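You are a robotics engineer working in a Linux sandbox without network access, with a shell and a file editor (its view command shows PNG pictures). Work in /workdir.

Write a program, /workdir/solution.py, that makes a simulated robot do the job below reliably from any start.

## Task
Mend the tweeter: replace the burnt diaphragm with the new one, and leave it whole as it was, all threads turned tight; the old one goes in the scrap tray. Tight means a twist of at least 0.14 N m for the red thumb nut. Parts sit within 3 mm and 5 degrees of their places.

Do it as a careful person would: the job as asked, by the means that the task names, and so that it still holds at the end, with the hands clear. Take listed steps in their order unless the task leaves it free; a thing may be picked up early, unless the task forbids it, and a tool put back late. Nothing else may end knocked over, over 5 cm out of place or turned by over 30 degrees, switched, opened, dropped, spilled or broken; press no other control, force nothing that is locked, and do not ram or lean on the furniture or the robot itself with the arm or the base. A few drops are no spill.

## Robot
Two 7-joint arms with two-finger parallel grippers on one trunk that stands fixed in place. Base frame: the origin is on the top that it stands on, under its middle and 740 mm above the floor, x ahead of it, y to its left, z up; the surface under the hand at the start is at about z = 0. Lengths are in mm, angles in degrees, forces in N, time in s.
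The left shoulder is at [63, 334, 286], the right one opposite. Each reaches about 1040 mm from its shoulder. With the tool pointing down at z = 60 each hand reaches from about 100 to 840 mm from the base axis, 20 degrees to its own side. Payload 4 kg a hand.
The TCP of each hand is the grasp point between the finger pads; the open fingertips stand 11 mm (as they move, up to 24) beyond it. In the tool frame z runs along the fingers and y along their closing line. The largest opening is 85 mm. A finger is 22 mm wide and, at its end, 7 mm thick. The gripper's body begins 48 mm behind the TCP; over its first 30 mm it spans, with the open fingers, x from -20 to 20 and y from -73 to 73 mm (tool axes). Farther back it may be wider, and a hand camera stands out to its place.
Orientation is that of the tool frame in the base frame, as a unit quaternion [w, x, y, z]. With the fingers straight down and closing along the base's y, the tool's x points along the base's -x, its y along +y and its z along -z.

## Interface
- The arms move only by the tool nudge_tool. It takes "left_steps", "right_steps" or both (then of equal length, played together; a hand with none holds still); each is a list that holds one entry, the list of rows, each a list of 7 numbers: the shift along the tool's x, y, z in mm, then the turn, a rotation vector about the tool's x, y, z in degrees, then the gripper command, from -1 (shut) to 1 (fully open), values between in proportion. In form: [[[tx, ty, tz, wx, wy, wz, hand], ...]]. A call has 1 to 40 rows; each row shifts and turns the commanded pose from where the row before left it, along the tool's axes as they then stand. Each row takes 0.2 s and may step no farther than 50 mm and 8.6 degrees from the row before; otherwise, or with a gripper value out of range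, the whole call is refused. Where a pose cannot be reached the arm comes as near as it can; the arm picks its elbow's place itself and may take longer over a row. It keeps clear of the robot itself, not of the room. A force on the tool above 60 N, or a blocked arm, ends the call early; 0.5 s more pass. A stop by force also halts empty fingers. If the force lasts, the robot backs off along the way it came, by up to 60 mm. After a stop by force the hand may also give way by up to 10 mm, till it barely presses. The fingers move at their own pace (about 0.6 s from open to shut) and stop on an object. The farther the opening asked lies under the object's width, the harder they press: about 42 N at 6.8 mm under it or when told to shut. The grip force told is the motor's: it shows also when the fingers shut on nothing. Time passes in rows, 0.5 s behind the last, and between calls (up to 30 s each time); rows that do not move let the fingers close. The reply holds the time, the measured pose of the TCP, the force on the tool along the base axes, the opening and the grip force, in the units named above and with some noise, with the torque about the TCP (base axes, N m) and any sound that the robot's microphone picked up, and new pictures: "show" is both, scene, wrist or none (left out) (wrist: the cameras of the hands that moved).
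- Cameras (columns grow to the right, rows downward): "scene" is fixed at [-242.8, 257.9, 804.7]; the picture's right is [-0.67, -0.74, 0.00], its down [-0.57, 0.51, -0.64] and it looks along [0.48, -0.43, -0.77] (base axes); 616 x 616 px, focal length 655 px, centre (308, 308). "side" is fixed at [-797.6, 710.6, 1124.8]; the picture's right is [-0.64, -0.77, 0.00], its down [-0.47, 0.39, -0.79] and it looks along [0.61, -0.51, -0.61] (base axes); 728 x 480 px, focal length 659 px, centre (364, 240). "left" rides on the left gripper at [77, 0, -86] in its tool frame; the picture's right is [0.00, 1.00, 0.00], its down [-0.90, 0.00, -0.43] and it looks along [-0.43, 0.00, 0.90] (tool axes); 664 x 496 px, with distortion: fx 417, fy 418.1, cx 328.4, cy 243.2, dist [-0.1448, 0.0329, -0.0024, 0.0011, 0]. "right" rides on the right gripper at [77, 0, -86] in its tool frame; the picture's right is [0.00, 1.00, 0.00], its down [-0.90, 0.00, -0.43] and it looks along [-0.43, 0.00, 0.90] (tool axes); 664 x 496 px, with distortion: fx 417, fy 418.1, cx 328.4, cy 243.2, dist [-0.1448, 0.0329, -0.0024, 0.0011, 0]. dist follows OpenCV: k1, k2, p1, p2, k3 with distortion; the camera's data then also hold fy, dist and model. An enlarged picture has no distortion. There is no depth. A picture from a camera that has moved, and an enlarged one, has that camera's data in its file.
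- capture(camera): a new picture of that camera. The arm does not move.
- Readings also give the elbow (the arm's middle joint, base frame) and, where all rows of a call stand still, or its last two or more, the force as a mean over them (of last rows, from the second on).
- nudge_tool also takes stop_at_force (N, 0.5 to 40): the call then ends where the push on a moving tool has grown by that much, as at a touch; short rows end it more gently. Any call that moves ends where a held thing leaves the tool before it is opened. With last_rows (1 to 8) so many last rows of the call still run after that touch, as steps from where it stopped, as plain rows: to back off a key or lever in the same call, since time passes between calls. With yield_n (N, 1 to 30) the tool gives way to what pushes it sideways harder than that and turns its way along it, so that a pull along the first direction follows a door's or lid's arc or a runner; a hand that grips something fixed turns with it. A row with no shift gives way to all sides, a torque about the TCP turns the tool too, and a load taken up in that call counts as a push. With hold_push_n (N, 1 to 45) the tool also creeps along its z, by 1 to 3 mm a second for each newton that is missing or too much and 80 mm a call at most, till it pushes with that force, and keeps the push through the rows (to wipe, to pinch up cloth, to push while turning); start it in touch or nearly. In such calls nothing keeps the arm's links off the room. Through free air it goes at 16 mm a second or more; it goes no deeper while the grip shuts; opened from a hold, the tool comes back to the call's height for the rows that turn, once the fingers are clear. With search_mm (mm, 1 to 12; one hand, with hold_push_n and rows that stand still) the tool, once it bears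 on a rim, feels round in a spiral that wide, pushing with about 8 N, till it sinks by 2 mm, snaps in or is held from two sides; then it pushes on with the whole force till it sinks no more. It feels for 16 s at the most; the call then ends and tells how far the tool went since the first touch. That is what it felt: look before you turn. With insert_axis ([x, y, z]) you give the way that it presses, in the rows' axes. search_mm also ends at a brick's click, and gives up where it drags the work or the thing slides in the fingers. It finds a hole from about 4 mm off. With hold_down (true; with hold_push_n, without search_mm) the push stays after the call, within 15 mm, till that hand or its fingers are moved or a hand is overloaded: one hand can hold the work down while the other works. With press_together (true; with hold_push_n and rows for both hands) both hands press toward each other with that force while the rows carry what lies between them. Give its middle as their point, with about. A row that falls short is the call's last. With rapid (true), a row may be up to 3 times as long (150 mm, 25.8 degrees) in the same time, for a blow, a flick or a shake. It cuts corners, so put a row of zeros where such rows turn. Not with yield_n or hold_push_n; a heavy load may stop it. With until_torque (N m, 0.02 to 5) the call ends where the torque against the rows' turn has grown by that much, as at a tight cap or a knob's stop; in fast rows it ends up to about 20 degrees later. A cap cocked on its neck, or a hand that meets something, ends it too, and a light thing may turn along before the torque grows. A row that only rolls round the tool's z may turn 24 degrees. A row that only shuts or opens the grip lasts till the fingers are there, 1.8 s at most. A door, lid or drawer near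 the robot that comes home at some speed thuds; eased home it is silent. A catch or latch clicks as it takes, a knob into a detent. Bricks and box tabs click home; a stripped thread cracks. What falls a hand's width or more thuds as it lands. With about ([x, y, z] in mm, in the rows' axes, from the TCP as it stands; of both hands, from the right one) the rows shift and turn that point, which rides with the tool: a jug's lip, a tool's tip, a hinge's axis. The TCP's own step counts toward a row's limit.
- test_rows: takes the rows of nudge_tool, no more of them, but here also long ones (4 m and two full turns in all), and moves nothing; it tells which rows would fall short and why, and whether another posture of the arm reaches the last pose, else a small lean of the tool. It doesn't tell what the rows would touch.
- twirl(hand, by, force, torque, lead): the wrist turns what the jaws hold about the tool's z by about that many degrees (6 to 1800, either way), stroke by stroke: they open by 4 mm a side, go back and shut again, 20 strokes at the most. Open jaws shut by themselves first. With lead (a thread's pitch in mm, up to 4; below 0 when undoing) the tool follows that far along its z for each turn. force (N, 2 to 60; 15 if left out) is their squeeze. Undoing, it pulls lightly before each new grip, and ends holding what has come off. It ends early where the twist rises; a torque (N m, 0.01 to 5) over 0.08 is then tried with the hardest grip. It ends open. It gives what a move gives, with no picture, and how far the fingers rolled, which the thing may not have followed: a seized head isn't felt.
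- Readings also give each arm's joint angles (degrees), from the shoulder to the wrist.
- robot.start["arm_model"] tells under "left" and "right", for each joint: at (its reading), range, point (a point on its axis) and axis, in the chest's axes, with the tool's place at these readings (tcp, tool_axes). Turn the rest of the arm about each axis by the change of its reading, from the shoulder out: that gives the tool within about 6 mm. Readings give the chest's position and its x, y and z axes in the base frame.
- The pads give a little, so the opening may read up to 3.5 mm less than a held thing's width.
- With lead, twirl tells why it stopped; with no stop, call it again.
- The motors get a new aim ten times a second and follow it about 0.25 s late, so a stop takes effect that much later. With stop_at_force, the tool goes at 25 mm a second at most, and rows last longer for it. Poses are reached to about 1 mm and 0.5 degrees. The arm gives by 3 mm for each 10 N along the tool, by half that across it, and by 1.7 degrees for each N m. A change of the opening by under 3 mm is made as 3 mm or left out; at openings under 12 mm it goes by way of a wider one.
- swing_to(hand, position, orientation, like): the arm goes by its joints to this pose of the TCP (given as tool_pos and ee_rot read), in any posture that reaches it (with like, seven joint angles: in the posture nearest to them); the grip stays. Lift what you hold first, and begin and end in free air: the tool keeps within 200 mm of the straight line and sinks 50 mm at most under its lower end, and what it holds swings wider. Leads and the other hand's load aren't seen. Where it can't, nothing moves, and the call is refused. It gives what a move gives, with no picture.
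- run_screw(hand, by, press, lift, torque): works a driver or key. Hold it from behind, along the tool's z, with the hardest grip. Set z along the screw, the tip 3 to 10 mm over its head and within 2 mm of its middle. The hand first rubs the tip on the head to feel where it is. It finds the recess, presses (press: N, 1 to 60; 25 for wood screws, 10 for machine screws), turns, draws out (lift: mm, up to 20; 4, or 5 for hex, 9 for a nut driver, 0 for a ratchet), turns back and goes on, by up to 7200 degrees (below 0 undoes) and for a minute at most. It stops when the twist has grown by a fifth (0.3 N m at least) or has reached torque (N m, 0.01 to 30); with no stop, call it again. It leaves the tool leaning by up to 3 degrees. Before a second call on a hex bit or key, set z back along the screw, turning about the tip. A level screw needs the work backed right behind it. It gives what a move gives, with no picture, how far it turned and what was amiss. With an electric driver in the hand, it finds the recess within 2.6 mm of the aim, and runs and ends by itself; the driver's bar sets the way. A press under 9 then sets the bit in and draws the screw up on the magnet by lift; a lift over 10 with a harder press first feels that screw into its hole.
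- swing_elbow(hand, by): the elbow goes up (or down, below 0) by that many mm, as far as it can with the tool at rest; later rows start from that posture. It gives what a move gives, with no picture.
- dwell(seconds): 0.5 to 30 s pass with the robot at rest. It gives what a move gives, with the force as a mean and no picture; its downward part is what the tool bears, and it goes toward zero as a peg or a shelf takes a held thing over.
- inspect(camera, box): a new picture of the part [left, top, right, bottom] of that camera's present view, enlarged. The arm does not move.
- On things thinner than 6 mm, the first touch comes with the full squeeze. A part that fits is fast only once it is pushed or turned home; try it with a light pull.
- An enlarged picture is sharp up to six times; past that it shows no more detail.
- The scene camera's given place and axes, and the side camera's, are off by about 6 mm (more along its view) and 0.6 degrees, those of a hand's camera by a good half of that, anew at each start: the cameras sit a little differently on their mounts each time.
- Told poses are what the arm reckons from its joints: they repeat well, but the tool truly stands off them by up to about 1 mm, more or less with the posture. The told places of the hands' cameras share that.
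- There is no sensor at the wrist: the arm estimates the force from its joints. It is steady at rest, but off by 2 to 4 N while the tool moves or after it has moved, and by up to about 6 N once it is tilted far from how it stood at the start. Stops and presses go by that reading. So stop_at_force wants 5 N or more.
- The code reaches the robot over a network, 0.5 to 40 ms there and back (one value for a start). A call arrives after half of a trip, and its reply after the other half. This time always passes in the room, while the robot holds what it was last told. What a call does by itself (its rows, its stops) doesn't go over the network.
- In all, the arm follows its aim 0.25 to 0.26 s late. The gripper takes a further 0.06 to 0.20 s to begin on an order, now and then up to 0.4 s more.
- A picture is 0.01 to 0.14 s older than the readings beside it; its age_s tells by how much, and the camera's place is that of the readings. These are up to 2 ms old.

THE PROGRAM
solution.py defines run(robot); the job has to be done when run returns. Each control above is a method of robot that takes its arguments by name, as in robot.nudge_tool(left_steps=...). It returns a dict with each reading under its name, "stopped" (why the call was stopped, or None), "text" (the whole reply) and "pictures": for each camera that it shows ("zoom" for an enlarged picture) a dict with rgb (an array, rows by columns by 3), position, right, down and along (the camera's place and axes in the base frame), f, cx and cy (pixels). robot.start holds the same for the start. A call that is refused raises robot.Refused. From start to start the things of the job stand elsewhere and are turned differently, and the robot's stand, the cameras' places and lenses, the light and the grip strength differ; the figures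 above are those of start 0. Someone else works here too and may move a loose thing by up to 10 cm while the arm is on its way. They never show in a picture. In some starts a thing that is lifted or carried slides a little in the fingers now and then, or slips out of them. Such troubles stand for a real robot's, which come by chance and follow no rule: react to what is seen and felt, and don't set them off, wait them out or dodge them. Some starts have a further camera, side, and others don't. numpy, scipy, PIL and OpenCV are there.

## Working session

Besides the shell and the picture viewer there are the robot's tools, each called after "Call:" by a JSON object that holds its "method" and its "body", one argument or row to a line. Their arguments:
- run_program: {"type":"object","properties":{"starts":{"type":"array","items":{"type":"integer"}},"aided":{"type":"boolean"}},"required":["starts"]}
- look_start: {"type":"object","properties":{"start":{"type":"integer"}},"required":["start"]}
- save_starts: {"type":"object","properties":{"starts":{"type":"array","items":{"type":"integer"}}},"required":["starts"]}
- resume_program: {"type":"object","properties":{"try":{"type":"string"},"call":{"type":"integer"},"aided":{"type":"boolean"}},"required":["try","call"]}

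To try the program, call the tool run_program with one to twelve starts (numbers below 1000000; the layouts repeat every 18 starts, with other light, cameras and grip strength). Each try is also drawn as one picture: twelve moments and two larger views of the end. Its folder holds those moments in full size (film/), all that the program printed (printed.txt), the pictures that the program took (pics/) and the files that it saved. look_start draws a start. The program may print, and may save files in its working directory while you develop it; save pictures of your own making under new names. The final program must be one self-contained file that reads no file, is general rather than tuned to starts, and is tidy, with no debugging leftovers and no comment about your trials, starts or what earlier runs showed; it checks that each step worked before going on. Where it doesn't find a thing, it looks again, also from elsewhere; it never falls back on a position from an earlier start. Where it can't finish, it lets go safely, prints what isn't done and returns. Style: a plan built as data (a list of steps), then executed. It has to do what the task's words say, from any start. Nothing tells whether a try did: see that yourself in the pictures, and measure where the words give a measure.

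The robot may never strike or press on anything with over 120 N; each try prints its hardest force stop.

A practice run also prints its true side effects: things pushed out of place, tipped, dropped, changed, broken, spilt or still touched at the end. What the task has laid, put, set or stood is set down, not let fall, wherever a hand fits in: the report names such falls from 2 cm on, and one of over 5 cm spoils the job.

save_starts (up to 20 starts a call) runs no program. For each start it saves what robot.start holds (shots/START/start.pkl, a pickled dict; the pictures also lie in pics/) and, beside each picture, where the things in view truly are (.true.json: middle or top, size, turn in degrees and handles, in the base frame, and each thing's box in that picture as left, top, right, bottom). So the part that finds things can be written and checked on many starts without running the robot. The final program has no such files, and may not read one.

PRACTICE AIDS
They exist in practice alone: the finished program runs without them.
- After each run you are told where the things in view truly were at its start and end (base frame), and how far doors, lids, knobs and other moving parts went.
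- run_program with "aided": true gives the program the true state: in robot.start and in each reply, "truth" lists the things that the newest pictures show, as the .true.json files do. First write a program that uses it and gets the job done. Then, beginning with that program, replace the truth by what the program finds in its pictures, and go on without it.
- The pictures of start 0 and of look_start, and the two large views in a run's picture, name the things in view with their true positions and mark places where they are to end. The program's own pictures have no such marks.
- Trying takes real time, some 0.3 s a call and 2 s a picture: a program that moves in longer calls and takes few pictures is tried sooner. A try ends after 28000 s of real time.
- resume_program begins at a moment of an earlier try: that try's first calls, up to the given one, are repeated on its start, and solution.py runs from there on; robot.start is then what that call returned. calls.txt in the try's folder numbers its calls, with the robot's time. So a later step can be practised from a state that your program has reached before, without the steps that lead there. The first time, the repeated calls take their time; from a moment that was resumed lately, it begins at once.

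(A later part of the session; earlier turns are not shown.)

Call:
{"method": "run_program", "body": {
  "starts": [12,54,55,56,58,59,61,62,67,71],
  "aided": true
}}

```text
start 12: the program ran to its end; ended at 1014 s after 488 calls; force stops 0; side effects: none; picture: runs/023_start12/film.png
truly, at the start (base frame, mm): tweeter magnet middle [234.0, -159.0, 43.0], turned -104.0 degrees; new diaphragm middle [237.0, -382.0, 18.0], turned -11.0 degrees; tweeter cover middle [234.0, -159.0, 75.0], turned -104.0 degrees; red thumb nut middle [223.0, -207.0, 85.0], turned -104.0 degrees; red thumb nut middle [246.0, -111.0, 85.0], turned -104.0 degrees; scrap tray top [277.0, 154.0, 4.0], turned -68.0 degrees; teal t-shirt middle [381.0, -582.0, 48.0], its own corners (two of the hem, then the upper outer ends) [[373.0, -488.0, 7.0], [400.0, -592.0, 6.0], [252.0, -501.0, 16.0], [440.0, -513.0, 5.0]], the middle of its top edge [349.0, -692.0, 9.0], 12% lying open; tweeter leaflet middle [507.0, -35.0, 133.0], turned -83.0 degrees; spares board middle [262.0, -340.0, 4.0], turned -93.0 degrees; blue shorts middle [103.0, -593.0, 90.0], its own corners (two of the hem, then the upper outer ends) [[123.0, -549.0, 67.0], [-26.0, -567.0, 25.0], [-7.0, -662.0, 33.0], [136.0, -669.0, 24.0]], the middle of its top edge [35.0, -605.0, 40.0], 18% lying open; scrap tray middle [277.0, 154.0, 15.0], turned -68.0 degrees; wash crate middle [218.0, -700.0, 25.0], turned -90.0 degrees
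truly, at the end (base frame, mm): tweeter magnet middle [235.0, -159.0, 43.0], turned -104.0 degrees; new diaphragm middle [235.0, -158.0, 60.0], turned -29.0 degrees; tweeter cover middle [234.0, -160.0, 75.0], turned -104.0 degrees; red thumb nut middle [223.0, -206.0, 85.0], turned 105.0 degrees; red thumb nut middle [247.0, -111.0, 85.0], turned 82.0 degrees; burnt diaphragm middle [276.0, 155.0, 14.0], turned -39.0 degrees; scrap tray top [277.0, 154.0, 4.0], turned -68.0 degrees; blue shorts middle [103.0, -593.0, 90.0], its own corners (two of the hem, then the upper outer ends) [[123.0, -549.0, 67.0], [-26.0, -567.0, 25.0], [-7.0, -662.0, 33.0], [136.0, -669.0, 24.0]], the middle of its top edge [35.0, -605.0, 40.0], 18% lying open; tweeter leaflet middle [507.0, -35.0, 133.0], turned -83.0 degrees; spares board middle [262.0, -340.0, 4.0], turned -93.0 degrees; scrap tray middle [277.0, 154.0, 15.0], turned -68.0 degrees; beige shorts middle [101.0, -583.0, 30.0], its own corners (two of the hem, then the upper outer ends) [[109.0, -538.0, 5.0], [-22.0, -548.0, 5.0], [-20.0, -652.0, 9.0], [129.0, -677.0, 6.0]], the middle of its top edge [23.0, -604.0, 5.0], 18% lying open; teal t-shirt middle [381.0, -582.0, 48.0], its own corners (two of the hem, then the upper outer ends) [[373.0, -488.0, 7.0], [400.0, -592.0, 6.0], [252.0, -501.0, 16.0], [440.0, -513.0, 5.0]], the middle of its top edge [349.0, -692.0, 9.0], 12% lying open
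57     found [238.0, -382.0, 16.0] tilt 0 
297   DROPPED cover
306     found [236.0, -157.0, 74.0] tilt 0 seated
367   DROPPED clamp ring
375     found [236.0, -159.0, 66.0] tilt 0 seated
423   DROPPED burnt diaphragm
432     found [236.0, -159.0, 64.0] tilt 177 
468     found [236.0, -158.0, 64.0] tilt 176 
503     found [236.0, -159.0, 57.0] tilt 0 seated
685     land 3.10
1014 The tweeter is mended.
sim 1014 wall 1831 cpu 187 calls 488

start 54: the program ran to its end; ended at 578 s after 315 calls; force stops 0; side effects: cd cover is still touched; picture: runs/023_start54/film.png
truly, at the start (base frame, mm): tweeter magnet middle [172.0, -103.0, 43.0], turned -114.0 degrees; new diaphragm middle [213.0, -371.0, 18.0], turned -137.0 degrees; tweeter cover middle [172.0, -103.0, 75.0], turned -114.0 degrees; red thumb nut middle [153.0, -147.0, 85.0], turned -114.0 degrees; red thumb nut middle [192.0, -58.0, 85.0], turned -114.0 degrees; scrap tray top [205.0, 139.0, 4.0], turned -117.0 degrees; tweeter leaflet middle [476.0, -6.0, 133.0], turned -78.0 degrees; teal t-shirt middle [381.0, -582.0, 48.0], its own corners (two of the hem, then the upper outer ends) [[373.0, -488.0, 7.0], [400.0, -592.0, 6.0], [252.0, -501.0, 16.0], [440.0, -513.0, 5.0]], the middle of its top edge [349.0, -692.0, 9.0], 12% lying open
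truly, at the end (base frame, mm): tweeter magnet middle [173.0, -103.0, 43.0], turned -114.0 degrees; new diaphragm middle [285.0, -8.0, 10.0], turned -66.0 degrees; clamp ring middle [173.0, -103.0, 67.0], turned -114.0 degrees; tweeter cover middle [159.0, -53.0, 298.0], turned -165.0 degrees; red thumb nut middle [284.0, -144.0, 7.0], turned -49.0 degrees; red thumb nut middle [222.0, -199.0, 7.0], turned -35.0 degrees; burnt diaphragm middle [173.0, -103.0, 59.0], turned -114.0 degrees; scrap tray top [205.0, 139.0, 4.0], turned -117.0 degrees; scrap tray middle [205.0, 139.0, 15.0], turned -117.0 degrees; blue shorts middle [103.0, -593.0, 90.0], its own corners (two of the hem, then the upper outer ends) [[123.0, -549.0, 67.0], [-26.0, -567.0, 25.0], [-7.0, -662.0, 33.0], [136.0, -669.0, 24.0]], the middle of its top edge [35.0, -605.0, 40.0], 18% lying open; tweeter leaflet middle [476.0, -6.0, 133.0], turned -78.0 degrees; spares board middle [230.0, -302.0, 4.0], turned -80.0 degrees; beige shorts middle [101.0, -583.0, 30.0], its own corners (two of the hem, then the upper outer ends) [[109.0, -538.0, 5.0], [-22.0, -548.0, 5.0], [-20.0, -652.0, 9.0], [129.0, -677.0, 6.0]], the middle of its top edge [23.0, -604.0, 5.0], 18% lying open; teal t-shirt middle [381.0, -582.0, 48.0], its own corners (two of the hem, then the upper outer ends) [[373.0, -488.0, 7.0], [400.0, -592.0, 6.0], [252.0, -501.0, 16.0], [440.0, -513.0, 5.0]], the middle of its top edge [349.0, -692.0, 9.0], 12% lying open
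.0, 16.0] tilt 0 
350   DROPPED second nut at [154.0, -147.0, 101.0]
359     found [154.0, -148.0, 91.0] tilt 0 seated
422   no room to put the cover down
428   no room to put the cover down
435   no room to put the cover down
441   no room to put the cover down
448   no room to put the cover down
448   the cover is still in the hand
454   no room to put the cover down
461   no room to put the cover down
467   no room to put the cover down
474   no room to put the cover down
474   the cover is still in the hand
480   no room to put the cover down
487   no room to put the cover down
493   no room to put the cover down
500   no room to put the cover down
500   the cover is still in the hand
506   no room to put the cover down
513   no room to put the cover down
520   no room to put the cover down
526   no room to put the cover down
526   the cover is still in the hand
533   no room to put the cover down
539   no room to put the cover down
546   no room to put the cover down
552   no room to put the cover down
552   the cover is still in the hand
559   no room to put the cover down
565   no room to put the cover down
572   no room to put the cover down
578   no room to put the cover down
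578 Not done: take off the cover; take off the clamp ring; put the burnt diaphragm in the scrap tray; seat the new diaphragm; put the clamp ring back; put the cover back; screw the first nut tight; screw the second nut tight; see that the burnt diaphragm is still in the tray; draw the hand back.
sim 578 wall 1076 cpu 61 calls 315

start 55: the program ran to its end; ended at 816 s after 442 calls; force stops 0; side effects: none; picture: runs/023_start55/film.png
truly, at the start (base frame, mm): tweeter magnet middle [371.0, -168.0, 43.0], turned -30.0 degrees; new diaphragm middle [605.0, -75.0, 18.0], turned -95.0 degrees; tweeter cover middle [371.0, -168.0, 75.0], turned -30.0 degrees; red thumb nut middle [414.0, -192.0, 85.0], turned -30.0 degrees; red thumb nut middle [329.0, -143.0, 85.0], turned -30.0 degrees; scrap tray top [136.0, -124.0, 4.0], turned -17.0 degrees; tweeter leaflet middle [355.0, 141.0, 133.0], turned 15.0 degrees; spares board middle [574.0, -109.0, 4.0], turned -3.0 degrees
truly, at the end (base frame, mm): tweeter magnet middle [371.0, -169.0, 43.0], turned -30.0 degrees; new diaphragm middle [371.0, -169.0, 60.0], turned -134.0 degrees; tweeter cover middle [371.0, -169.0, 75.0], turned -30.0 degrees; red thumb nut middle [413.0, -193.0, 85.0], turned -161.0 degrees; red thumb nut middle [329.0, -144.0, 85.0], turned 153.0 degrees; burnt diaphragm middle [138.0, -125.0, 14.0], turned 69.0 degrees; scrap tray top [136.0, -124.0, 4.0], turned -17.0 degrees; cable reeler supply drum middle [170.0, 630.0, 290.0], turned to 0.0 degrees (shut 0.0, open 360.0); cable reeler crank middle [606.0, 630.0, 302.0], turned to 0.0 degrees (shut 0.0, open 360.0); scrap tray middle [136.0, -124.0, 15.0], turned -17.0 degrees; tweeter leaflet middle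 [355.0, 141.0, 133.0], turned 15.0 degrees; spares board middle [574.0, -109.0, 4.0], turned -3.0 degrees
truly, parts that move: cable reeler supply drum turns from 0 (shut) to 360 (open) degrees: 0 at the start, 0 to 0 on the way, 0 at the end; cable reeler crank turns from 0 (shut) to 360 (open) degrees: 0 at the start, 0 to 0 on the way, 0 at the end
54     found [605.0, -75.0, 16.0] tilt 0 
268   DROPPED second nut at [414.0, -193.0, 101.0]
276     found [414.0, -194.0, 90.0] tilt 0 seated
426     land 5.65
490   DROPPED first nut at [467.0, -127.0, 17.0]
498     found [466.0, -127.0, 6.0] tilt 0 
816 The tweeter is mended.
sim 816 wall 1549 cpu 76 calls 442

start 56: the program ran to its end; ended at 850 s after 439 calls; force stops 0; side effects: none; picture: runs/023_start56/film.png
truly, at the start (base frame, mm): tweeter magnet middle [396.0, -60.0, 43.0], turned -59.0 degrees; new diaphragm middle [635.0, -45.0, 18.0], turned 85.0 degrees; tweeter cover middle [396.0, -60.0, 75.0], turned -59.0 degrees; red thumb nut middle [422.0, -102.0, 85.0], turned -59.0 degrees; red thumb nut middle [370.0, -18.0, 85.0], turned -59.0 degrees; scrap tray top [176.0, -116.0, 4.0], turned -20.0 degrees; tweeter leaflet middle [449.0, 158.0, 133.0], turned -4.0 degrees; spares board middle [688.0, -59.0, 4.0], turned 0.0 degrees
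truly, at the end (base frame, mm): tweeter magnet middle [395.0, -60.0, 43.0], turned -59.0 degrees; new diaphragm middle [395.0, -60.0, 59.0], turned -179.0 degrees; tweeter cover middle [394.0, -60.0, 75.0], turned -59.0 degrees; red thumb nut middle [421.0, -102.0, 85.0], turned 140.0 degrees; red thumb nut middle [370.0, -18.0, 85.0], turned 133.0 degrees; burnt diaphragm middle [190.0, -108.0, 14.0], turned -117.0 degrees; scrap tray top [176.0, -116.0, 4.0], turned -20.0 degrees; cable reeler supply drum middle [220.0, 630.0, 290.0], turned to 0.0 degrees (shut 0.0, open 360.0); scrap tray middle [176.0, -116.0, 15.0], turned -20.0 degrees; tweeter leaflet middle [449.0, 158.0, 133.0], turned -4.0 degrees; cable reeler crank middle [656.0, 630.0, 302.0], turned to 0.0 degrees (shut 0.0, open 360.0)
truly, parts that move: cable reeler supply drum turns from 0 (shut) to 360 (open) degrees: 0 at the start, 0 to 0 on the way, 0 at the end; cable reeler crank turns from 0 (shut) to 360 (open) degrees: 0 at the start, 0 to 0 on the way, 0 at the end
56     found [633.0, -44.0, 16.0] tilt 0 
464   DROPPED first nut at [321.0, -133.0, 16.0]
473     found [320.0, -133.0, 6.0] tilt 0 
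664     found [507.0, -3.0, 6.0] tilt 0 
850 The tweeter is mended.
sim 850 wall 1593 cpu 83 calls 439

start 58: the program ran to its end; ended at 718 s after 357 calls; force stops 0; side effects: none; picture: runs/023_start58/film.png
truly, at the start (base frame, mm): tweeter magnet middle [212.0, -113.0, 43.0], turned -36.0 degrees; new diaphragm middle [309.0, -389.0, 18.0], turned -112.0 degrees; tweeter cover middle [212.0, -113.0, 75.0], turned -36.0 degrees; red thumb nut middle [252.0, -142.0, 85.0], turned -36.0 degrees; red thumb nut middle [173.0, -84.0, 85.0], turned -36.0 degrees; scrap tray top [267.0, 125.0, 4.0], turned -104.0 degrees; tweeter leaflet middle [523.0, -132.0, 133.0], turned -90.0 degrees; scrap tray middle [267.0, 125.0, 15.0], turned -104.0 degrees; spares board middle [277.0, -360.0, 4.0], turned -70.0 degrees; teal t-shirt middle [381.0, -582.0, 48.0], its own corners (two of the hem, then the upper outer ends) [[373.0, -488.0, 7.0], [400.0, -592.0, 6.0], [252.0, -501.0, 16.0], [440.0, -513.0, 5.0]], the middle of its top edge [349.0, -692.0, 9.0], 12% lying open
truly, at the end (base frame, mm): tweeter magnet middle [211.0, -113.0, 43.0], turned -35.0 degrees; new diaphragm middle [309.0, -389.0, 18.0], turned -112.0 degrees; tweeter cover middle [211.0, -113.0, 75.0], turned -35.0 degrees; red thumb nut middle [251.0, -141.0, 85.0], turned -35.0 degrees; red thumb nut middle [171.0, -85.0, 91.0], turned 106.0 degrees; scrap tray top [267.0, 125.0, 4.0], turned -104.0 degrees; scrap tray middle [267.0, 125.0, 15.0], turned -104.0 degrees; spares board middle [277.0, -360.0, 4.0], turned -70.0 degrees; tweeter leaflet middle [523.0, -132.0, 133.0], turned -90.0 degrees; blue shorts middle [103.0, -593.0, 90.0], its own corners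 (two of the hem, then the upper outer ends) [[123.0, -549.0, 67.0], [-26.0, -567.0, 25.0], [-7.0, -662.0, 33.0], [136.0, -669.0, 24.0]], the middle of its top edge [35.0, -605.0, 40.0], 18% lying open; beige shorts middle [101.0, -583.0, 30.0], its own corners (two of the hem, then the upper outer ends) [[109.0, -538.0, 5.0], [-22.0, -548.0, 5.0], [-20.0, -652.0, 9.0], [129.0, -677.0, 6.0]], the middle of its top edge [23.0, -604.0, 5.0], 18% lying open; teal t-shirt middle [381.0, -582.0, 48.0], its own corners (two of the hem, then the upper outer ends) [[373.0, -488.0, 7.0], [400.0, -592.0, 6.0], [252.0, -501.0, 16.0], [440.0, -513.0, 5.0]], the middle of its top edge [349.0, -692.0, 9.0], 12% lying open
57     found [309.0, -389.0, 17.0] tilt 0 
173   DROPPED first nut at [172.0, -84.0, 101.0]
181     found [173.0, -83.0, 91.0] tilt 0 seated
293   the first nut doesn't come off
400   the first nut doesn't come off
505   the first nut doesn't come off
611   the first nut doesn't come off
716   the first nut doesn't come off
718 Not done: take off the first nut; take off the second nut; take off the cover; take off the clamp ring; put the burnt diaphragm in the scrap tray; seat the new diaphragm; put the clamp ring back; put the cover back; screw the first nut tight; screw the second nut tight; see that the burnt diaphragm is still in the tray; draw the hand back.
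sim 718 wall 1458 cpu 39 calls 357

start 59: the program ran to its end; ended at 894 s after 472 calls; force stops 0; side effects: none; picture: runs/023_start59/film.png
truly, at the start (base frame, mm): tweeter magnet middle [457.0, -64.0, 43.0], turned -73.0 degrees; new diaphragm middle [660.0, -24.0, 15.0], turned 118.0 degrees; tweeter cover middle [457.0, -64.0, 75.0], turned -73.0 degrees; red thumb nut middle [472.0, -111.0, 85.0], turned -73.0 degrees; red thumb nut middle [442.0, -17.0, 85.0], turned -73.0 degrees; scrap tray top [167.0, -122.0, 4.0], turned -29.0 degrees; tweeter leaflet middle [367.0, 190.0, 133.0], turned -7.0 degrees; spares board middle [654.0, -109.0, 4.0], turned 9.0 degrees
truly, at the end (base frame, mm): tweeter magnet middle [457.0, -64.0, 43.0], turned -73.0 degrees; new diaphragm middle [457.0, -64.0, 59.0], turned -163.0 degrees; tweeter cover middle [458.0, -64.0, 75.0], turned -73.0 degrees; red thumb nut middle [471.0, -111.0, 85.0], turned -4.0 degrees; red thumb nut middle [442.0, -17.0, 85.0], turned 132.0 degrees; burnt diaphragm middle [168.0, -120.0, 14.0], turned -117.0 degrees; scrap tray top [167.0, -122.0, 4.0], turned -29.0 degrees; cable reeler supply drum middle [220.0, 630.0, 290.0], turned to 0.0 degrees (shut 0.0, open 360.0); tweeter leaflet middle [367.0, 190.0, 133.0], turned -7.0 degrees; cable reeler crank middle [656.0, 630.0, 302.0], turned to 0.0 degrees (shut 0.0, open 360.0); scrap tray middle [167.0, -122.0, 15.0], turned -29.0 degrees; spares board middle [654.0, -109.0, 4.0], turned 9.0 degrees
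truly, parts that move: cable reeler supply drum turns from 0 (shut) to 360 (open) degrees: 0 at the start, 0 to 0 on the way, 0 at the end; cable reeler crank turns from 0 (shut) to 360 (open) degrees: 0 at the start, 0 to 0 on the way, 0 at the end
56     found [659.0, -25.0, 14.0] tilt 14 
273   the second nut slipped out of the fingers
281     found [471.0, -110.0, 90.0] tilt 0 seated
493   DROPPED first nut at [432.0, -27.0, 119.0]
522     found [382.0, -13.0, 11.0] tilt 90 
567     found [428.0, -205.0, 6.0] tilt 0 
894 The tweeter is mended.
sim 894 wall 1702 cpu 100 calls 472

start 61: the program ran to its end; ended at 971 s after 504 calls; force stops 0; side effects: none; picture: runs/023_start61/film.png
truly, at the start (base frame, mm): tweeter magnet middle [173.0, -149.0, 43.0], turned -80.0 degrees; new diaphragm middle [189.0, -396.0, 14.0], turned -16.0 degrees; tweeter cover middle [173.0, -149.0, 75.0], turned -80.0 degrees; red thumb nut middle [182.0, -197.0, 85.0], turned -80.0 degrees; red thumb nut middle [165.0, -100.0, 85.0], turned -80.0 degrees; scrap tray top [264.0, 143.0, 4.0], turned -101.0 degrees; teal t-shirt middle [380.0, -582.0, 48.0], its own corners (two of the hem, then the upper outer ends) [[372.0, -488.0, 7.0], [400.0, -592.0, 6.0], [251.0, -501.0, 16.0], [440.0, -513.0, 5.0]], the middle of its top edge [348.0, -692.0, 9.0], 12% lying open; tweeter leaflet middle [557.0, -77.0, 133.0], turned -102.0 degrees; spares board middle [264.0, -332.0, 4.0], turned -94.0 degrees; scrap tray middle [264.0, 143.0, 15.0], turned -101.0 degrees; blue shorts middle [103.0, -593.0, 90.0], its own corners (two of the hem, then the upper outer ends) [[123.0, -549.0, 67.0], [-26.0, -567.0, 25.0], [-7.0, -662.0, 33.0], [136.0, -669.0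, 24.0]], the middle of its top edge [35.0, -605.0, 40.0], 18% lying open; wash crate middle [218.0, -700.0, 25.0], turned -90.0 degrees
truly, at the end (base frame, mm): tweeter magnet middle [174.0, -148.0, 43.0], turned -81.0 degrees; new diaphragm middle [175.0, -148.0, 60.0], turned 28.0 degrees; tweeter cover middle [174.0, -148.0, 75.0], turned -81.0 degrees; red thumb nut middle [182.0, -196.0, 85.0], turned -20.0 degrees; red thumb nut middle [166.0, -100.0, 85.0], turned -48.0 degrees; burnt diaphragm middle [265.0, 141.0, 14.0], turned -43.0 degrees; scrap tray top [264.0, 143.0, 4.0], turned -101.0 degrees; blue shorts middle [103.0, -593.0, 90.0], its own corners (two of the hem, then the upper outer ends) [[123.0, -549.0, 67.0], [-26.0, -567.0, 25.0], [-7.0, -662.0, 33.0], [136.0, -669.0, 24.0]], the middle of its top edge [35.0, -605.0, 40.0], 18% lying open; scrap tray middle [264.0, 143.0, 15.0], turned -101.0 degrees; spares board middle [264.0, -332.0, 4.0], turned -94.0 degrees; beige shorts middle [100.0, -584.0, 30.0], its own corners (two of the hem, then the upper outer ends) [[109.0, -538.0, 5.0], [-23.0, -548.0, 5.0], [-20.0, -652.0, 9.0], [129.0, -677.0, 6.0]], the middle of its top edge [23.0, -604.0, 5.0], 18% lying open; teal t-shirt middle [380.0, -582.0, 48.0], its own corners (two of the hem, then the upper outer ends) [[372.0, -488.0, 7.0], [400.0, -592.0, 6.0], [251.0, -501.0, 16.0], [440.0, -513.0, 5.0]], the middle of its top edge [348.0, -692.0, 9.0], 12% lying open
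95     found [190.0, -395.0, 12.0] tilt 12 
247   DROPPED first nut at [166.0, -101.0, 109.0]
257     found [166.0, -100.0, 91.0] tilt 0 seated
398   DROPPED second nut at [183.0, -196.0, 109.0]
408     found [182.0, -196.0, 90.0] tilt 0 seated
621   DROPPED first nut at [213.0, -52.0, 16.0]
630     found [213.0, -52.0, 6.0] tilt 0 
971 The tweeter is mended.
sim 971 wall 1785 cpu 96 calls 504

start 62: the program ran to its end; ended at 841 s after 440 calls; force stops 0; side effects: none; picture: runs/023_start62/film.png
truly, at the start (base frame, mm): tweeter magnet middle [170.0, -95.0, 43.0], turned -112.0 degrees; new diaphragm middle [316.0, -264.0, 14.0], turned -95.0 degrees; tweeter cover middle [170.0, -95.0, 75.0], turned -112.0 degrees; red thumb nut middle [152.0, -141.0, 85.0], turned -112.0 degrees; red thumb nut middle [188.0, -50.0, 85.0], turned -112.0 degrees; scrap tray top [230.0, 129.0, 4.0], turned -77.0 degrees; tweeter leaflet middle [522.0, -27.0, 133.0], turned -85.0 degrees; teal t-shirt middle [381.0, -582.0, 48.0], its own corners (two of the hem, then the upper outer ends) [[373.0, -488.0, 7.0], [400.0, -592.0, 6.0], [252.0, -501.0, 16.0], [440.0, -513.0, 5.0]], the middle of its top edge [349.0, -692.0, 9.0], 12% lying open; scrap tray middle [230.0, 129.0, 15.0], turned -77.0 degrees; spares board middle [252.0, -347.0, 4.0], turned -77.0 degrees
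truly, at the end (base frame, mm): tweeter magnet middle [170.0, -96.0, 43.0], turned -112.0 degrees; new diaphragm middle [170.0, -96.0, 59.0], turned -142.0 degrees; tweeter cover middle [171.0, -96.0, 75.0], turned -112.0 degrees; red thumb nut middle [152.0, -141.0, 85.0], turned 100.0 degrees; red thumb nut middle [188.0, -50.0, 85.0], turned 22.0 degrees; burnt diaphragm middle [231.0, 128.0, 14.0], turned -50.0 degrees; scrap tray top [230.0, 129.0, 4.0], turned -77.0 degrees; scrap tray middle [230.0, 129.0, 15.0], turned -77.0 degrees; blue shorts middle [103.0, -593.0, 90.0], its own corners (two of the hem, then the upper outer ends) [[123.0, -549.0, 67.0], [-26.0, -567.0, 25.0], [-7.0, -662.0, 33.0], [136.0, -669.0, 24.0]], the middle of its top edge [35.0, -605.0, 40.0], 18% lying open; beige shorts middle [101.0, -583.0, 30.0], its own corners (two of the hem, then the upper outer ends) [[109.0, -538.0, 5.0], [-22.0, -548.0, 5.0], [-20.0, -652.0, 9.0], [129.0, -677.0, 6.0]], the middle of its top edge [23.0, -604.0, 5.0], 18% lying open; teal t-shirt middle [381.0, -582.0, 48.0], its own corners (two of the hem, then the upper outer ends) [[373.0, -488.0, 7.0], [400.0, -592.0, 6.0], [252.0, -501.0, 16.0], [440.0, -513.0, 5.0]], the middle of its top edge [349.0, -692.0, 9.0], 12% lying open; tweeter leaflet middle [522.0, -27.0, 133.0], turned -85.0 degrees
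57     found [315.0, -265.0, 13.0] tilt 12 
468   DROPPED first nut at [238.0, -108.0, 90.0]
476     found [241.0, -116.0, 6.0] tilt 0 
647   DROPPED second nut at [213.0, -197.0, 33.0]
655     found [211.0, -197.0, 6.0] tilt 0 
841 The tweeter is mended.
sim 841 wall 1562 cpu 76 calls 440

start 67: the program ran to its end; ended at 846 s after 444 calls; force stops 0; side effects: none; picture: runs/023_start67/film.png
truly, at the start (base frame, mm): tweeter magnet middle [479.0, -47.0, 43.0], turned 31.0 degrees; new diaphragm middle [716.0, -148.0, 18.0], turned 58.0 degrees; tweeter cover middle [479.0, -47.0, 75.0], turned 31.0 degrees; red thumb nut middle [521.0, -22.0, 85.0], turned 31.0 degrees; red thumb nut middle [437.0, -72.0, 85.0], turned 31.0 degrees; scrap tray top [188.0, -107.0, 4.0], turned 3.0 degrees; tweeter leaflet middle [411.0, 202.0, 133.0], turned 16.0 degrees; scrap tray middle [188.0, -107.0, 15.0], turned 3.0 degrees
truly, at the end (base frame, mm): tweeter magnet middle [479.0, -47.0, 43.0], turned 30.0 degrees; new diaphragm middle [479.0, -47.0, 60.0], turned 73.0 degrees; tweeter cover middle [479.0, -47.0, 75.0], turned 30.0 degrees; red thumb nut middle [522.0, -22.0, 85.0], turned 64.0 degrees; red thumb nut middle [437.0, -72.0, 85.0], turned -134.0 degrees; burnt diaphragm middle [190.0, -106.0, 14.0], turned 60.0 degrees; scrap tray top [188.0, -107.0, 4.0], turned 3.0 degrees; cable reeler supply drum middle [220.0, 630.0, 290.0], turned to 0.0 degrees (shut 0.0, open 360.0); tweeter leaflet middle [411.0, 202.0, 133.0], turned 16.0 degrees; cable reeler crank middle [656.0, 630.0, 302.0], turned to 0.0 degrees (shut 0.0, open 360.0); scrap tray middle [188.0, -107.0, 15.0], turned 3.0 degrees; spares board middle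 [670.0, -95.0, 4.0], turned 0.0 degrees
truly, parts that move: cable reeler supply drum turns from 0 (shut) to 360 (open) degrees: 0 at the start, 0 to 0 on the way, 0 at the end; cable reeler crank turns from 0 (shut) to 360 (open) degrees: 0 at the start, 0 to 0 on the way, 0 at the end
54     found [716.0, -149.0, 16.0] tilt 0 
172   DROPPED first nut at [521.0, -23.0, 103.0]
180     found [521.0, -23.0, 90.0] tilt 0 seated
320   DROPPED second nut at [541.0, 15.0, 92.0]
328     found [540.0, 14.0, 6.0] tilt 0 
509   DROPPED first nut at [384.0, -91.0, 17.0]
518     found [384.0, -92.0, 7.0] tilt 0 
846 The tweeter is mended.
sim 846 wall 1568 cpu 84 calls 444

start 71: the program ran to its end; ended at 802 s after 414 calls; force stops 0; side effects: none; picture: runs/023_start71/film.png
truly, at the start (base frame, mm): tweeter magnet middle [423.0, -222.0, 43.0], turned -34.0 degrees; new diaphragm middle [638.0, -52.0, 18.0], turned 48.0 degrees; tweeter cover middle [423.0, -222.0, 75.0], turned -34.0 degrees; red thumb nut middle [463.0, -249.0, 85.0], turned -34.0 degrees; red thumb nut middle [382.0, -194.0, 85.0], turned -34.0 degrees; scrap tray top [232.0, -82.0, 4.0], turned -5.0 degrees; tweeter leaflet middle [459.0, 172.0, 133.0], turned 14.0 degrees; scrap tray middle [232.0, -82.0, 15.0], turned -5.0 degrees; spares board middle [680.0, -98.0, 4.0], turned -5.0 degrees
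truly, at the end (base frame, mm): tweeter magnet middle [422.0, -221.0, 43.0], turned -34.0 degrees; new diaphragm middle [423.0, -221.0, 60.0], turned -12.0 degrees; tweeter cover middle [423.0, -222.0, 75.0], turned -34.0 degrees; red thumb nut middle [463.0, -249.0, 85.0], turned -171.0 degrees; red thumb nut middle [381.0, -194.0, 85.0], turned 142.0 degrees; burnt diaphragm middle [231.0, -82.0, 14.0], turned 56.0 degrees; scrap tray top [232.0, -82.0, 4.0], turned -5.0 degrees; cable reeler supply drum middle [220.0, 630.0, 290.0], turned to 0.0 degrees (shut 0.0, open 360.0); scrap tray middle [232.0, -82.0, 15.0], turned -5.0 degrees; cable reeler crank middle [656.0, 630.0, 302.0], turned to 0.0 degrees (shut 0.0, open 360.0)
truly, parts that move: cable reeler supply drum turns from 0 (shut) to 360 (open) degrees: 0 at the start, 0 to 0 on the way, 0 at the end; cable reeler crank turns from 0 (shut) to 360 (open) degrees: 0 at the start, 0 to 0 on the way, 0 at the end
53     found [637.0, -50.0, 17.0] tilt 0 
275   DROPPED second nut at [487.0, -161.0, 68.0]
283     found [482.0, -170.0, 6.0] tilt 0 
313     found [455.0, -80.0, 18.0] tilt 0 
802 The tweeter is mended.
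sim 802 wall 1572 cpu 86 calls 414
```

```bash
cd /workdir; awk '$1>=160 && $1<=300' runs/023_start58/log.txt | cut -c1-210 | head -90
```

```text
 160.6 #78     nudge l 1 [172.3, -83.1, 110.6] F [-0.5, 0.7, -0.3] g 21.5 31.1 q [114, 43, 62, 108, -45, 58, -117]  
 160.6 #78   pull False
 161.7 #79     nudge l 1 [172.3, -83.1, 110.6] F [-0.5, 0.1, -0.2] g 30.7 0.1 q [114, 43, 62, 108, -45, 58, -117]  
 166.6 #80     nudge l 14 [172.6, -84.0, 111.1] F [-0.1, -0.8, -0.7] g 30.7 0.0 q [33, 56, -74, 105, 58, 69, 108]  
 167.9 #81     nudge l 1 [172.4, -83.0, 110.8] F [0.9, -0.1, 0.6] g 21.8 30.7 q [33, 56, -74, 105, 58, 69, 108]  
 170.7 #82     nudge l 9 [172.6, -83.8, 111.4] F [-1.0, -0.2, 1.3] g 21.8 31.2 q [110, 39, 54, 108, -39, 54, 28]  
 171.4 #83     nudge l 1 [171.9, -83.3, 114.3] F [-0.8, 0.0, 0.0] g 21.8 31.4 q [110, 38, 54, 108, -39, 54, 27]  
 171.4 #83   pull True
 172.9 #84     nudge l 4 [171.9, -83.4, 121.7] F [-1.7, -1.3, 1.7] g 14.4 0.0 q [110, 38, 54, 107, -38, 55, 26]  
 172.9 #84 **   DROPPED first nut at [172.0, -84.0, 101.0]
 173.8 #85     nudge l 1 [172.8, -82.6, 120.6] F [-0.3, 0.3, 0.4] g 24.4 0.1 q [110, 38, 54, 107, -38, 55, 26]  
 174.9 #86     nudge l 3 [172.6, -83.7, 158.7] F [-0.9, 0.6, -0.4] g 24.4 0.0 q [113, 35, 58, 104, -34, 60, 23]  
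 174.9 #86  >find first nut
 174.9 #86  >examine first nut [171.88, -83.52, 94.3] yaw 144.2 tilt 0.1
 177.2 #88     nudge l 2 [168.4, -74.4, 173.4] F [-0.9, -0.3, -1.5] g 85.1 0.2 q [113, 31, 56, 105, -30, 60, 30]  
 177.2 #88   approach left [169.  -73.8 174.8] twist 0 lean 0
 177.2 #89     pic inspect {'camera': 'left', 'box': [172, 113, 468, 335]}
 181.4 #91     nudge l 16 [161.8, -88.1, 173.2] F [-1.0, -0.3, -0.5] g 85.1 0.0 q [121, 41, 73, 103, -42, 69, -60]  
 181.4 #91   approach left [162.9 -88.1 174.8] twist 101 lean 0
 181.4 #92     pic inspect {'camera': 'left', 'box': [173, 109, 471, 332]}
 181.4 #92   lying NUT from [171.9 -83.5  88. ] [173.09, -83.07, 84.64] yaw 0.0 tilt 1.4 match 0.98
 181.4 #92       TRUE red thumb nut [252.0, -142.0, 85.0] -36.0 0 [78.0, 91.0]
 181.4 #92       TRUE red thumb nut [172.0, -84.0, 91.0] 51.0 0 [84.0, 97.0]
 181.4 #92 **     found [173.0, -83.0, 91.0] tilt 0 seated
 181.4 #92  >reach_for first nut
 193.6 #94     nudge l 16 [172.1, -82.8, 155.8] F [0.1, -1.6, -0.8] g 34.4 0.1 q [106, 31, 46, 104, -26, 56, 25]  
 193.6 #94   approach left [173.1 -83.1 112.9] twist 0 lean 0
 193.6 #94  >measure first nut [173.09, -83.07, 84.64] yaw 0.0 tilt 0.0
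 193.6 #95     pic inspect {'camera': 'left', 'box': [235, 200, 405, 328]}
 193.6 #95   refine NUT [172.59, -83.18, 84.64] yaw 0.0 tilt 0.0 match 0.98
 193.6 #95       TRUE red thumb nut [252.0, -142.0, 85.0] -36.0 0 [78.0, 91.0]
 193.6 #95       TRUE red thumb nut [172.0, -84.0, 91.0] 51.0 0 [84.0, 97.0]
 195.8 #96     nudge l 8 [171.7, -82.8, 116.5] F [-1.2, 0.4, 0.1] g 34.4 0.0 q [103, 34, 42, 107, -29, 50, 28]  
 196.7 #97     nudge l 2 [171.8, -84.2, 113.8] F [-1.7, 0.1, 0.4] g 34.4 0.0 q [103, 35, 42, 107, -30, 50, 28]  
 197.4 #98     nudge l 1 [171.3, -83.1, 110.0] F [-1.3, 0.5, 0.5] g 34.4 0.0 q [103, 35, 42, 107, -30, 49, 28]  
 197.4 #100   ends (-160, 160)
 198.5 #101     nudge l 1 [172.2, -83.0, 110.2] F [1.2, 1.0, 1.4] g 21.8 32.2 q [103, 35, 42, 107, -30, 49, 28]  
 202.1 #102     nudge l 8 [172.2, -83.2, 110.6] F [1.8, 0.3, -0.2] g 21.8 31.1 q [115, 44, 64, 108, -46, 59, -116]  
 202.8 #103     nudge l 1 [172.2, -83.2, 110.6] F [2.2, -0.1, -2.4] g 21.8 31.6 q [115, 44, 64, 108, -46, 59, -116]  
 203.5 #104     nudge l 1 [172.2, -83.2, 110.6] F [1.9, 0.3, 0.2] g 21.8 31.9 q [115, 44, 64, 108, -46, 59, -116]  
 203.5 #104   pull False
 204.4 #105     nudge l 1 [171.4, -83.8, 110.7] F [-0.9, -0.1, 0.0] g 30.0 0.0 q [115, 44, 64, 108, -46, 59, -116]  
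 209.4 #106     nudge l 14 [171.5, -83.6, 110.2] F [-0.5, 0.2, -0.3] g 30.0 0.0 q [34, 54, -72, 105, 57, 67, 109]  
 210.8 #107     nudge l 1 [172.2, -83.2, 110.4] F [2.3, 1.4, 1.6] g 21.5 31.3 q [34, 54, -72, 105, 57, 67, 109]  
 215.8 #108     nudge l 14 [171.2, -83.3, 110.1] F [-0.2, 1.2, 0.1] g 21.5 30.6 q [114, 44, 63, 108, -46, 59, -116]  
 216.5 #109     nudge l 1 [171.1, -83.3, 111.1] F [-0.5, 0.3, 0.2] g 21.5 30.3 q [115, 44, 63, 108, -46, 59, -116]  
 217.2 #110     nudge l 1 [171.0, -83.5, 110.1] F [-0.3, 0.4, -0.4] g 21.5 30.5 q [115, 44, 63, 108, -46, 59, -116]  
 217.2 #110   pull False
 218.3 #111     nudge l 1 [171.0, -83.4, 110.1] F [-0.4, 0.4, -0.2] g 30.3 0.0 q [115, 44, 63, 108, -46, 59, -116]  
 223.2 #112     nudge l 14 [171.4, -83.8, 110.2] F [-0.8, -0.3, 0.0] g 30.3 0.0 q [33, 55, -74, 105, 58, 68, 108]  
 224.8 #113     nudge l 1 [171.5, -83.7, 110.1] F [-0.5, 0.5, 0.1] g 21.5 30.6 q [34, 55, -74, 105, 58, 68, 108]  
 229.7 #114     nudge l 14 [171.1, -83.4, 110.6] F [-1.9, 0.7, 0.3] g 21.5 30.5 q [114, 43, 63, 108, -46, 59, -117]  
 230.4 #115     nudge l 1 [171.1, -83.4, 111.6] F [-2.0, 0.8, -0.1] g 21.5 30.5 q [114, 43, 63, 108, -45, 59, -117]  
 231.1 #116     nudge l 1 [171.1, -83.6, 110.4] F [-1.7, 0.9, 0.2] g 21.5 31.0 q [114, 43, 63, 108, -45, 58, -117]  
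 231.1 #116   pull False
 232.0 #117     nudge l 1 [171.1, -83.5, 110.3] F [-1.7, 0.8, 0.1] g 30.7 0.1 q [114, 43, 63, 108, -45, 58, -117]  
 236.8 #118     nudge l 14 [171.4, -83.8, 110.6] F [-0.8, 0.5, 0.4] g 30.7 0.1 q [33, 56, -74, 105, 58, 68, 108]  
 238.3 #119     nudge l 1 [171.3, -83.5, 110.5] F [-0.9, 0.2, 0.4] g 21.8 31.2 q [33, 55, -74, 105, 58, 69, 108]  
 243.2 #120     nudge l 14 [171.2, -83.3, 110.9] F [-0.7, 0.8, 3.7] g 21.8 30.9 q [114, 43, 62, 108, -45, 58, -117]  
 243.9 #121     nudge l 1 [171.1, -83.3, 111.8] F [0.1, 0.7, 0.4] g 21.8 31.6 q [114, 43, 62, 108, -45, 58, -117]  
 244.6 #122     nudge l 1 [171.2, -83.4, 110.9] F [-0.3, 1.1, 2.4] g 21.8 31.1 q [114, 43, 62, 108, -45, 58, -117]  
 244.6 #122   pull False
 245.5 #123     nudge l 1 [171.2, -83.3, 109.7] F [-0.7, 0.5, 0.6] g 30.0 0.1 q [114, 43, 62, 108, -45, 58, -117]  
 250.5 #124     nudge l 14 [171.3, -83.9, 110.1] F [-0.9, 0.1, -0.3] g 30.0 0.0 q [33, 56, -74, 105, 59, 69, 108]  
 252.1 #125     nudge l 1 [171.7, -83.5, 110.3] F [2.4, -1.7, -1.2] g 21.5 31.1 q [33, 56, -74, 105, 59, 69, 108]  
 257.1 #126     nudge l 14 [171.0, -83.8, 110.8] F [0.0, -0.4, 0.9] g 21.5 31.3 q [114, 43, 62, 108, -45, 58, -118]  
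 257.8 #127     nudge l 1 [171.2, -83.7, 111.9] F [0.3, -0.5, 0.1] g 21.5 31.3 q [114, 43, 62, 108, -45, 58, -118]  
 258.5 #128     nudge l 1 [171.4, -83.7, 110.8] F [-0.3, 0.5, 2.1] g 21.5 31.1 q [114, 43, 62, 108, -45, 58, -117]  
 258.5 #128   pull False
 259.4 #129     nudge l 1 [171.4, -83.6, 110.4] F [-0.3, 0.2, 0.2] g 30.3 0.1 q [114, 43, 62, 108, -45, 58, -117]  
 264.3 #130     nudge l 14 [171.5, -83.7, 111.0] F [-1.4, -1.1, -0.5] g 30.3 0.1 q [33, 57, -76, 105, 60, 70, 107]  
 265.9 #131     nudge l 1 [171.3, -83.5, 110.1] F [-0.6, -0.1, -0.1] g 21.5 31.1 q [33, 57, -76, 105, 60, 70, 107]  
 270.7 #132     nudge l 14 [171.3, -83.1, 110.5] F [-1.2, 0.5, 3.3] g 21.5 31.2 q [112, 41, 59, 108, -43, 56, -120]  
 271.4 #133     nudge l 1 [171.1, -83.0, 111.2] F [-0.7, 0.0, -0.5] g 21.5 30.7 q [112, 41, 59, 108, -42, 56, -120]  
 272.1 #134     nudge l 1 [171.1, -83.5, 110.4] F [-1.0, 0.1, 0.5] g 21.5 30.9 q [112, 41, 59, 108, -43, 56, -119]  
 272.1 #134   pull False
 273.0 #135     nudge l 1 [171.1, -83.5, 110.4] F [-1.0, 0.2, 0.0] g 30.3 0.1 q [112, 41, 59, 108, -43, 56, -119]  
 277.9 #136     nudge l 14 [170.7, -83.9, 110.6] F [-2.0, 0.0, -0.5] g 30.3 0.0 q [33, 57, -76, 105, 60, 71, 107]  
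 279.5 #137     nudge l 1 [171.0, -83.7, 110.3] F [-0.3, -0.4, 0.2] g 21.8 31.5 q [33, 57, -76, 105, 60, 70, 106]  
 284.3 #138     nudge l 14 [171.1, -83.6, 110.8] F [-0.9, 0.0, 2.2] g 21.8 31.6 q [112, 41, 58, 108, -42, 56, -120]  
 285.0 #139     nudge l 1 [171.2, -83.2, 111.6] F [-1.0, 0.0, -0.6] g 21.8 30.7 q [112, 41, 58, 108, -42, 56, -120]  
 285.7 #140     nudge l 1 [171.1, -83.4, 110.8] F [-0.8, 0.3, 1.2] g 21.8 31.3 q [112, 41, 58, 108, -42, 56, -120]  
 285.7 #140   pull False
 286.6 #141     nudge l 1 [171.2, -83.3, 110.0] F [-1.0, 0.4, -0.1] g 30.0 0.1 q [112, 41, 58, 108, -42, 56, -120]  
 291.4 #142     nudge l 14 [171.8, -83.8, 110.6] F [-0.4, -1.2, -0.4] g 30.0 0.1 q [33, 57, -77, 105, 60, 71, 106]  
 292.9 #143     nudge l 1 [171.4, -83.3, 110.6] F [-1.1, -0.1, 2.0] g 21.5 30.9 q [33, 57, -77, 105, 60, 71, 106]  
 292.9 #143 **   the first nut doesn't come off
 293.8 #144     nudge l 1 [171.2, -83.2, 110.6] F [-1.6, -0.9, 0.3] g 31.4 0.0 q [33, 57, -76, 105, 60, 71, 106]  
 294.9 #145     nudge l 3 [171.6, -83.7, 155.4] F [-1.3, -0.1, -0.1] g 31.4 0.1 q [32, 54, -80, 102, 55, 75, 110]  
 294.9 #145  >reach_for first nut
```

```bash
cd /workdir; grep -v "nudge\|pic \|TRUE\|calib\|refine" runs/023_start54/log.txt | awk '$1<=440' | cut -c1-200 | head -120; grep -h "arm_to_take" runs/023_*/log.txt | awk '{$1="";$2="";print}' | sort | uniq -c | sort -k6,6 | awk '{ if ($3!=$5) print }'
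```

```text
   0.0 #0 ** 1. find the tweeter
   0.0 #2   spot_tweeter [('0.76', [177.0, -107.0, 0.0], 66), ('0.37', [168.0, -89.0, 0.0], 66), ('0.17', [423.0, -125.0, 0.0], 102), ('0.13', [438.0, 4.0, 0.0], 90)]
   0.0 #2   spot_tweeter [('0.74', [183.0, -107.0, 0.0], 66), ('0.35', [204.0, -104.0, 0.0], 66)]
   9.1 #4     swing r 0 [210.0, -590.0, 450.0] F [-0.8, 0.1, 0.4] g 85.0 0.1 q [-62, -1, -1, 82, 0, 100, 0]  
  17.4 #6     swing l 0 [332.5, 203.3, 379.7] F [0.9, -1.0, 0.4] g 85.0 0.1 q [28, -2, 3, 95, 0, 87, 0]  
  21.5 #8   approach left [159.5 -44.9 328.4] twist 0 lean 25
  21.5 #9   spot_tweeter [('0.88', [171.0, -107.0, 0.0], 66), ('0.25', [438.0, 13.0, 0.0], 90), ('0.14', [423.0, -140.0, 0.0], 102)]
  22.5 #11   approach left [154.3 -44.7 328.4] twist 0 lean 25
  25.9 #16   approach left [167.1 -93.7 177.7] twist 0 lean 0
  29.2 #20   approach left [ 159.8 -102.   177.7] twist 61 lean 0
  35.0 #24   approach left [179.9 -95.4 177.7] twist -61 lean 0
  35.0 #26 ** 2. find the scrap tray
  35.0 #28   spot_tray [('1.19', [207.0, 142.0, 0.0], 60)]
  35.0 #28   spot_tray [('1.13', [219.0, 133.0, 0.0], 64)]
  41.3 #30   approach left [230.3 202.1 328.4] twist -75 lean 25
  41.3 #31   spot_tray [('1.44', [204.0, 139.0, 0.0], 64)]
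  41.3 #31 ** 3. have the new diaphragm within reach
  41.3 #31  >find new diaphragm
  41.3 #33   spot_part [('0.98', [216.0, -377.0, 0.0], 0)]
  41.3 #33   spot_part [('0.90', [186.0, -314.0, 66.0], 0)]
  41.3 #33   spot_part [('1.00', [216.0, -377.0, 0.0], 0)]
  41.3 #33   spot_part [('0.92', [291.0, -332.0, 66.0], 0), ('0.38', [123.0, -491.0, 66.0], 0)]
  49.0 #35   approach left [ 223.6 -312.9  328.4] twist -22 lean 25
  49.0 #36   spot_part [('0.99', [216.0, -371.0, 0.0], 0)]
  49.0 #36   spot_part [('0.50', [216.0, -368.0, 66.0], 0)]
  55.7 #38   approach left [359.2 190.6 345. ] twist 0 lean 0
  58.6 #40     swing l 0 [331.3, 456.6, 449.8] F [1.0, 0.7, 0.2] g 85.0 0.0 q [-14, -2, 11, 82, 0, 100, 0]  
  63.8 #42     swing r 0 [331.7, -203.1, 380.2] F [0.4, -0.4, 1.9] g 85.0 0.0 q [22, -2, -3, 95, 0, 87, 0]  
  67.9 #44   approach right [ 108.2 -108.   327.8] twist -74 lean 25
  72.9 #49   approach right [ 174.7 -112.3  177.3] twist 0 lean 0
  76.3 #53   approach right [ 179.8 -113.3  177.3] twist 62 lean 0
  81.6 #57   approach right [ 161.8 -105.1  177.3] twist -62 lean 0
  81.6 #59  >examine new diaphragm None
  86.1 #61   approach right [ 229.7 -364.9   93.7] twist -63 lean 12
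  91.2 #64   approach right [ 226.1 -384.2   93.4] twist 63 lean 12
  91.2 #65   lying NEW_DIAPHRAGM from [ 216. -371.    8.] [213.01, -372.07, 7.81] yaw 0.0 tilt 0.2 match 0.88
  91.2 #65 **     found [213.0, -372.0, 16.0] tilt 0 
  91.2 #65   arm_to_take right usual right [12, 36]
  91.2 #65  >reach_for new diaphragm
  91.2 #65   arm_to_take right usual right [12, 36]
 110.5 #67   approach right [ 217.  -373.2   41.3] twist 0 lean 24
 110.5 #67  >measure new diaphragm [213.01, -372.07, 7.81] yaw 0.0 tilt 0.0
 115.8 #72  >set_aside
 120.9 #74   approach right [287.4  -4.6  33.7] twist 0 lean 24
 124.9 #76   lower -0.29
 124.9 #76   let_go new diaphragm [285.62, -7.61, -0.3] yaw 70.5 tilt 0.3
 126.9 #78  >measure new diaphragm [285.62, -7.61, 0.0] yaw 70.5 tilt 0.0
 126.9 #79 ** 4. take off the first nut
 126.9 #79  >reach_for first nut
 131.5 #81   approach right [ 359.2 -190.4  345. ] twist 0 lean 0
 135.2 #83     swing r 0 [209.5, -589.9, 450.3] F [0.1, 0.3, 0.7] g 85.0 0.1 q [-51, -2, 9, 82, 0, 100, 0]  
 138.5 #85     swing l 0 [331.7, 202.7, 379.5] F [0.5, -0.7, 1.7] g 85.0 0.0 q [10, -2, -14, 95, 0, 87, 1]  
 143.8 #87   approach left [193.  -58.7 106.2] twist 0 lean 0
 143.8 #87  >measure first nut [192.97, -58.71, 78.0] yaw 65.9 tilt 0.0
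 147.8 #93   ends (-160, 160)
 225.4 #121   pull False
 235.7 #126   pull True
 236.6 #127  >set_aside
 239.8 #129   approach left [ 222.2 -197.8   29.3] twist -0 lean 0
 243.9 #131   lower -0.90
 243.9 #131   let_go first nut [222.05, -197.21, -0.9] yaw 54.2 tilt 0.2
 246.0 #133  >measure first nut [222.05, -197.21, 0.0] yaw 54.2 tilt 0.0
 246.0 #134 ** 5. take off the second nut
 246.0 #134  >reach_for second nut
 249.1 #136   approach left [ 152.9 -147.9  106.2] twist 0 lean 0
 249.1 #136  >measure second nut [152.91, -147.88, 78.0] yaw 65.9 tilt 0.0
 252.9 #142   ends (-160, 160)
 336.8 #170   pull False
 348.3 #175   pull True
 350.1 #176 **   DROPPED second nut at [154.0, -147.0, 101.0]
 352.8 #178  >find second nut
 352.8 #178  >examine second nut [153.86, -147.42, 95.0] yaw 65.8 tilt 0.2
 354.5 #180   approach left [ 151.1 -137.   174.7] twist 0 lean 0
 358.7 #183   approach left [ 164.5 -146.5  174.7] twist -101 lean 0
 358.7 #184   lying NUT from [ 153.9 -147.4   88. ] [153.59, -148.37, 84.17] yaw 0.0 tilt 1.2 match 0.98
 358.7 #184 **     found [154.0, -148.0, 91.0] tilt 0 seated
 358.7 #184  >reach_for second nut
 370.9 #186   approach left [ 153.6 -148.4  112.4] twist 0 lean 0
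 370.9 #186  >measure second nut [153.59, -148.37, 84.17] yaw 0.0 tilt 0.0
 374.8 #192   ends (-160, 160)
 380.6 #196   pull False
 393.8 #201   pull True
 394.7 #202  >set_aside
 401.1 #204   approach left [ 284.7 -142.3   27.1] twist -0 lean 0
 405.0 #206   lower -0.73
 405.0 #206   let_go second nut [284.81, -143.67, -0.73] yaw -145.5 tilt 0.2
 407.1 #208  >measure second nut [284.81, -143.67, 0.0] yaw -145.5 tilt 0.0
 407.1 #209 ** 6. take off the cover
 407.1 #209  >reach_for cover
 409.9 #211   approach left [ 173.5 -103.3  107. ] twist 51 lean 0
 409.9 #211  >measure cover [173.52, -103.31, 56.0] yaw 65.9 tilt 0.0
 417.5 #216  >set_aside
 421.5 #218   approach left [156.1 -41.3 328.4] twist 0 lean 25
 421.5 #219 **   no room to put the cover down
 422.2 #220  >set_aside
 428.0 #222   approach left [ 115.  -131.2  328.4] twist 108 lean 25
 428.0 #223 **   no room to put the cover down
 428.8 #224  >set_aside
 434.6 #226   approach left [156.1 -41.3 328.4] twist 0 lean 25
 434.6 #227 **   no room to put the cover down
 435.4 #228  >set_aside
```

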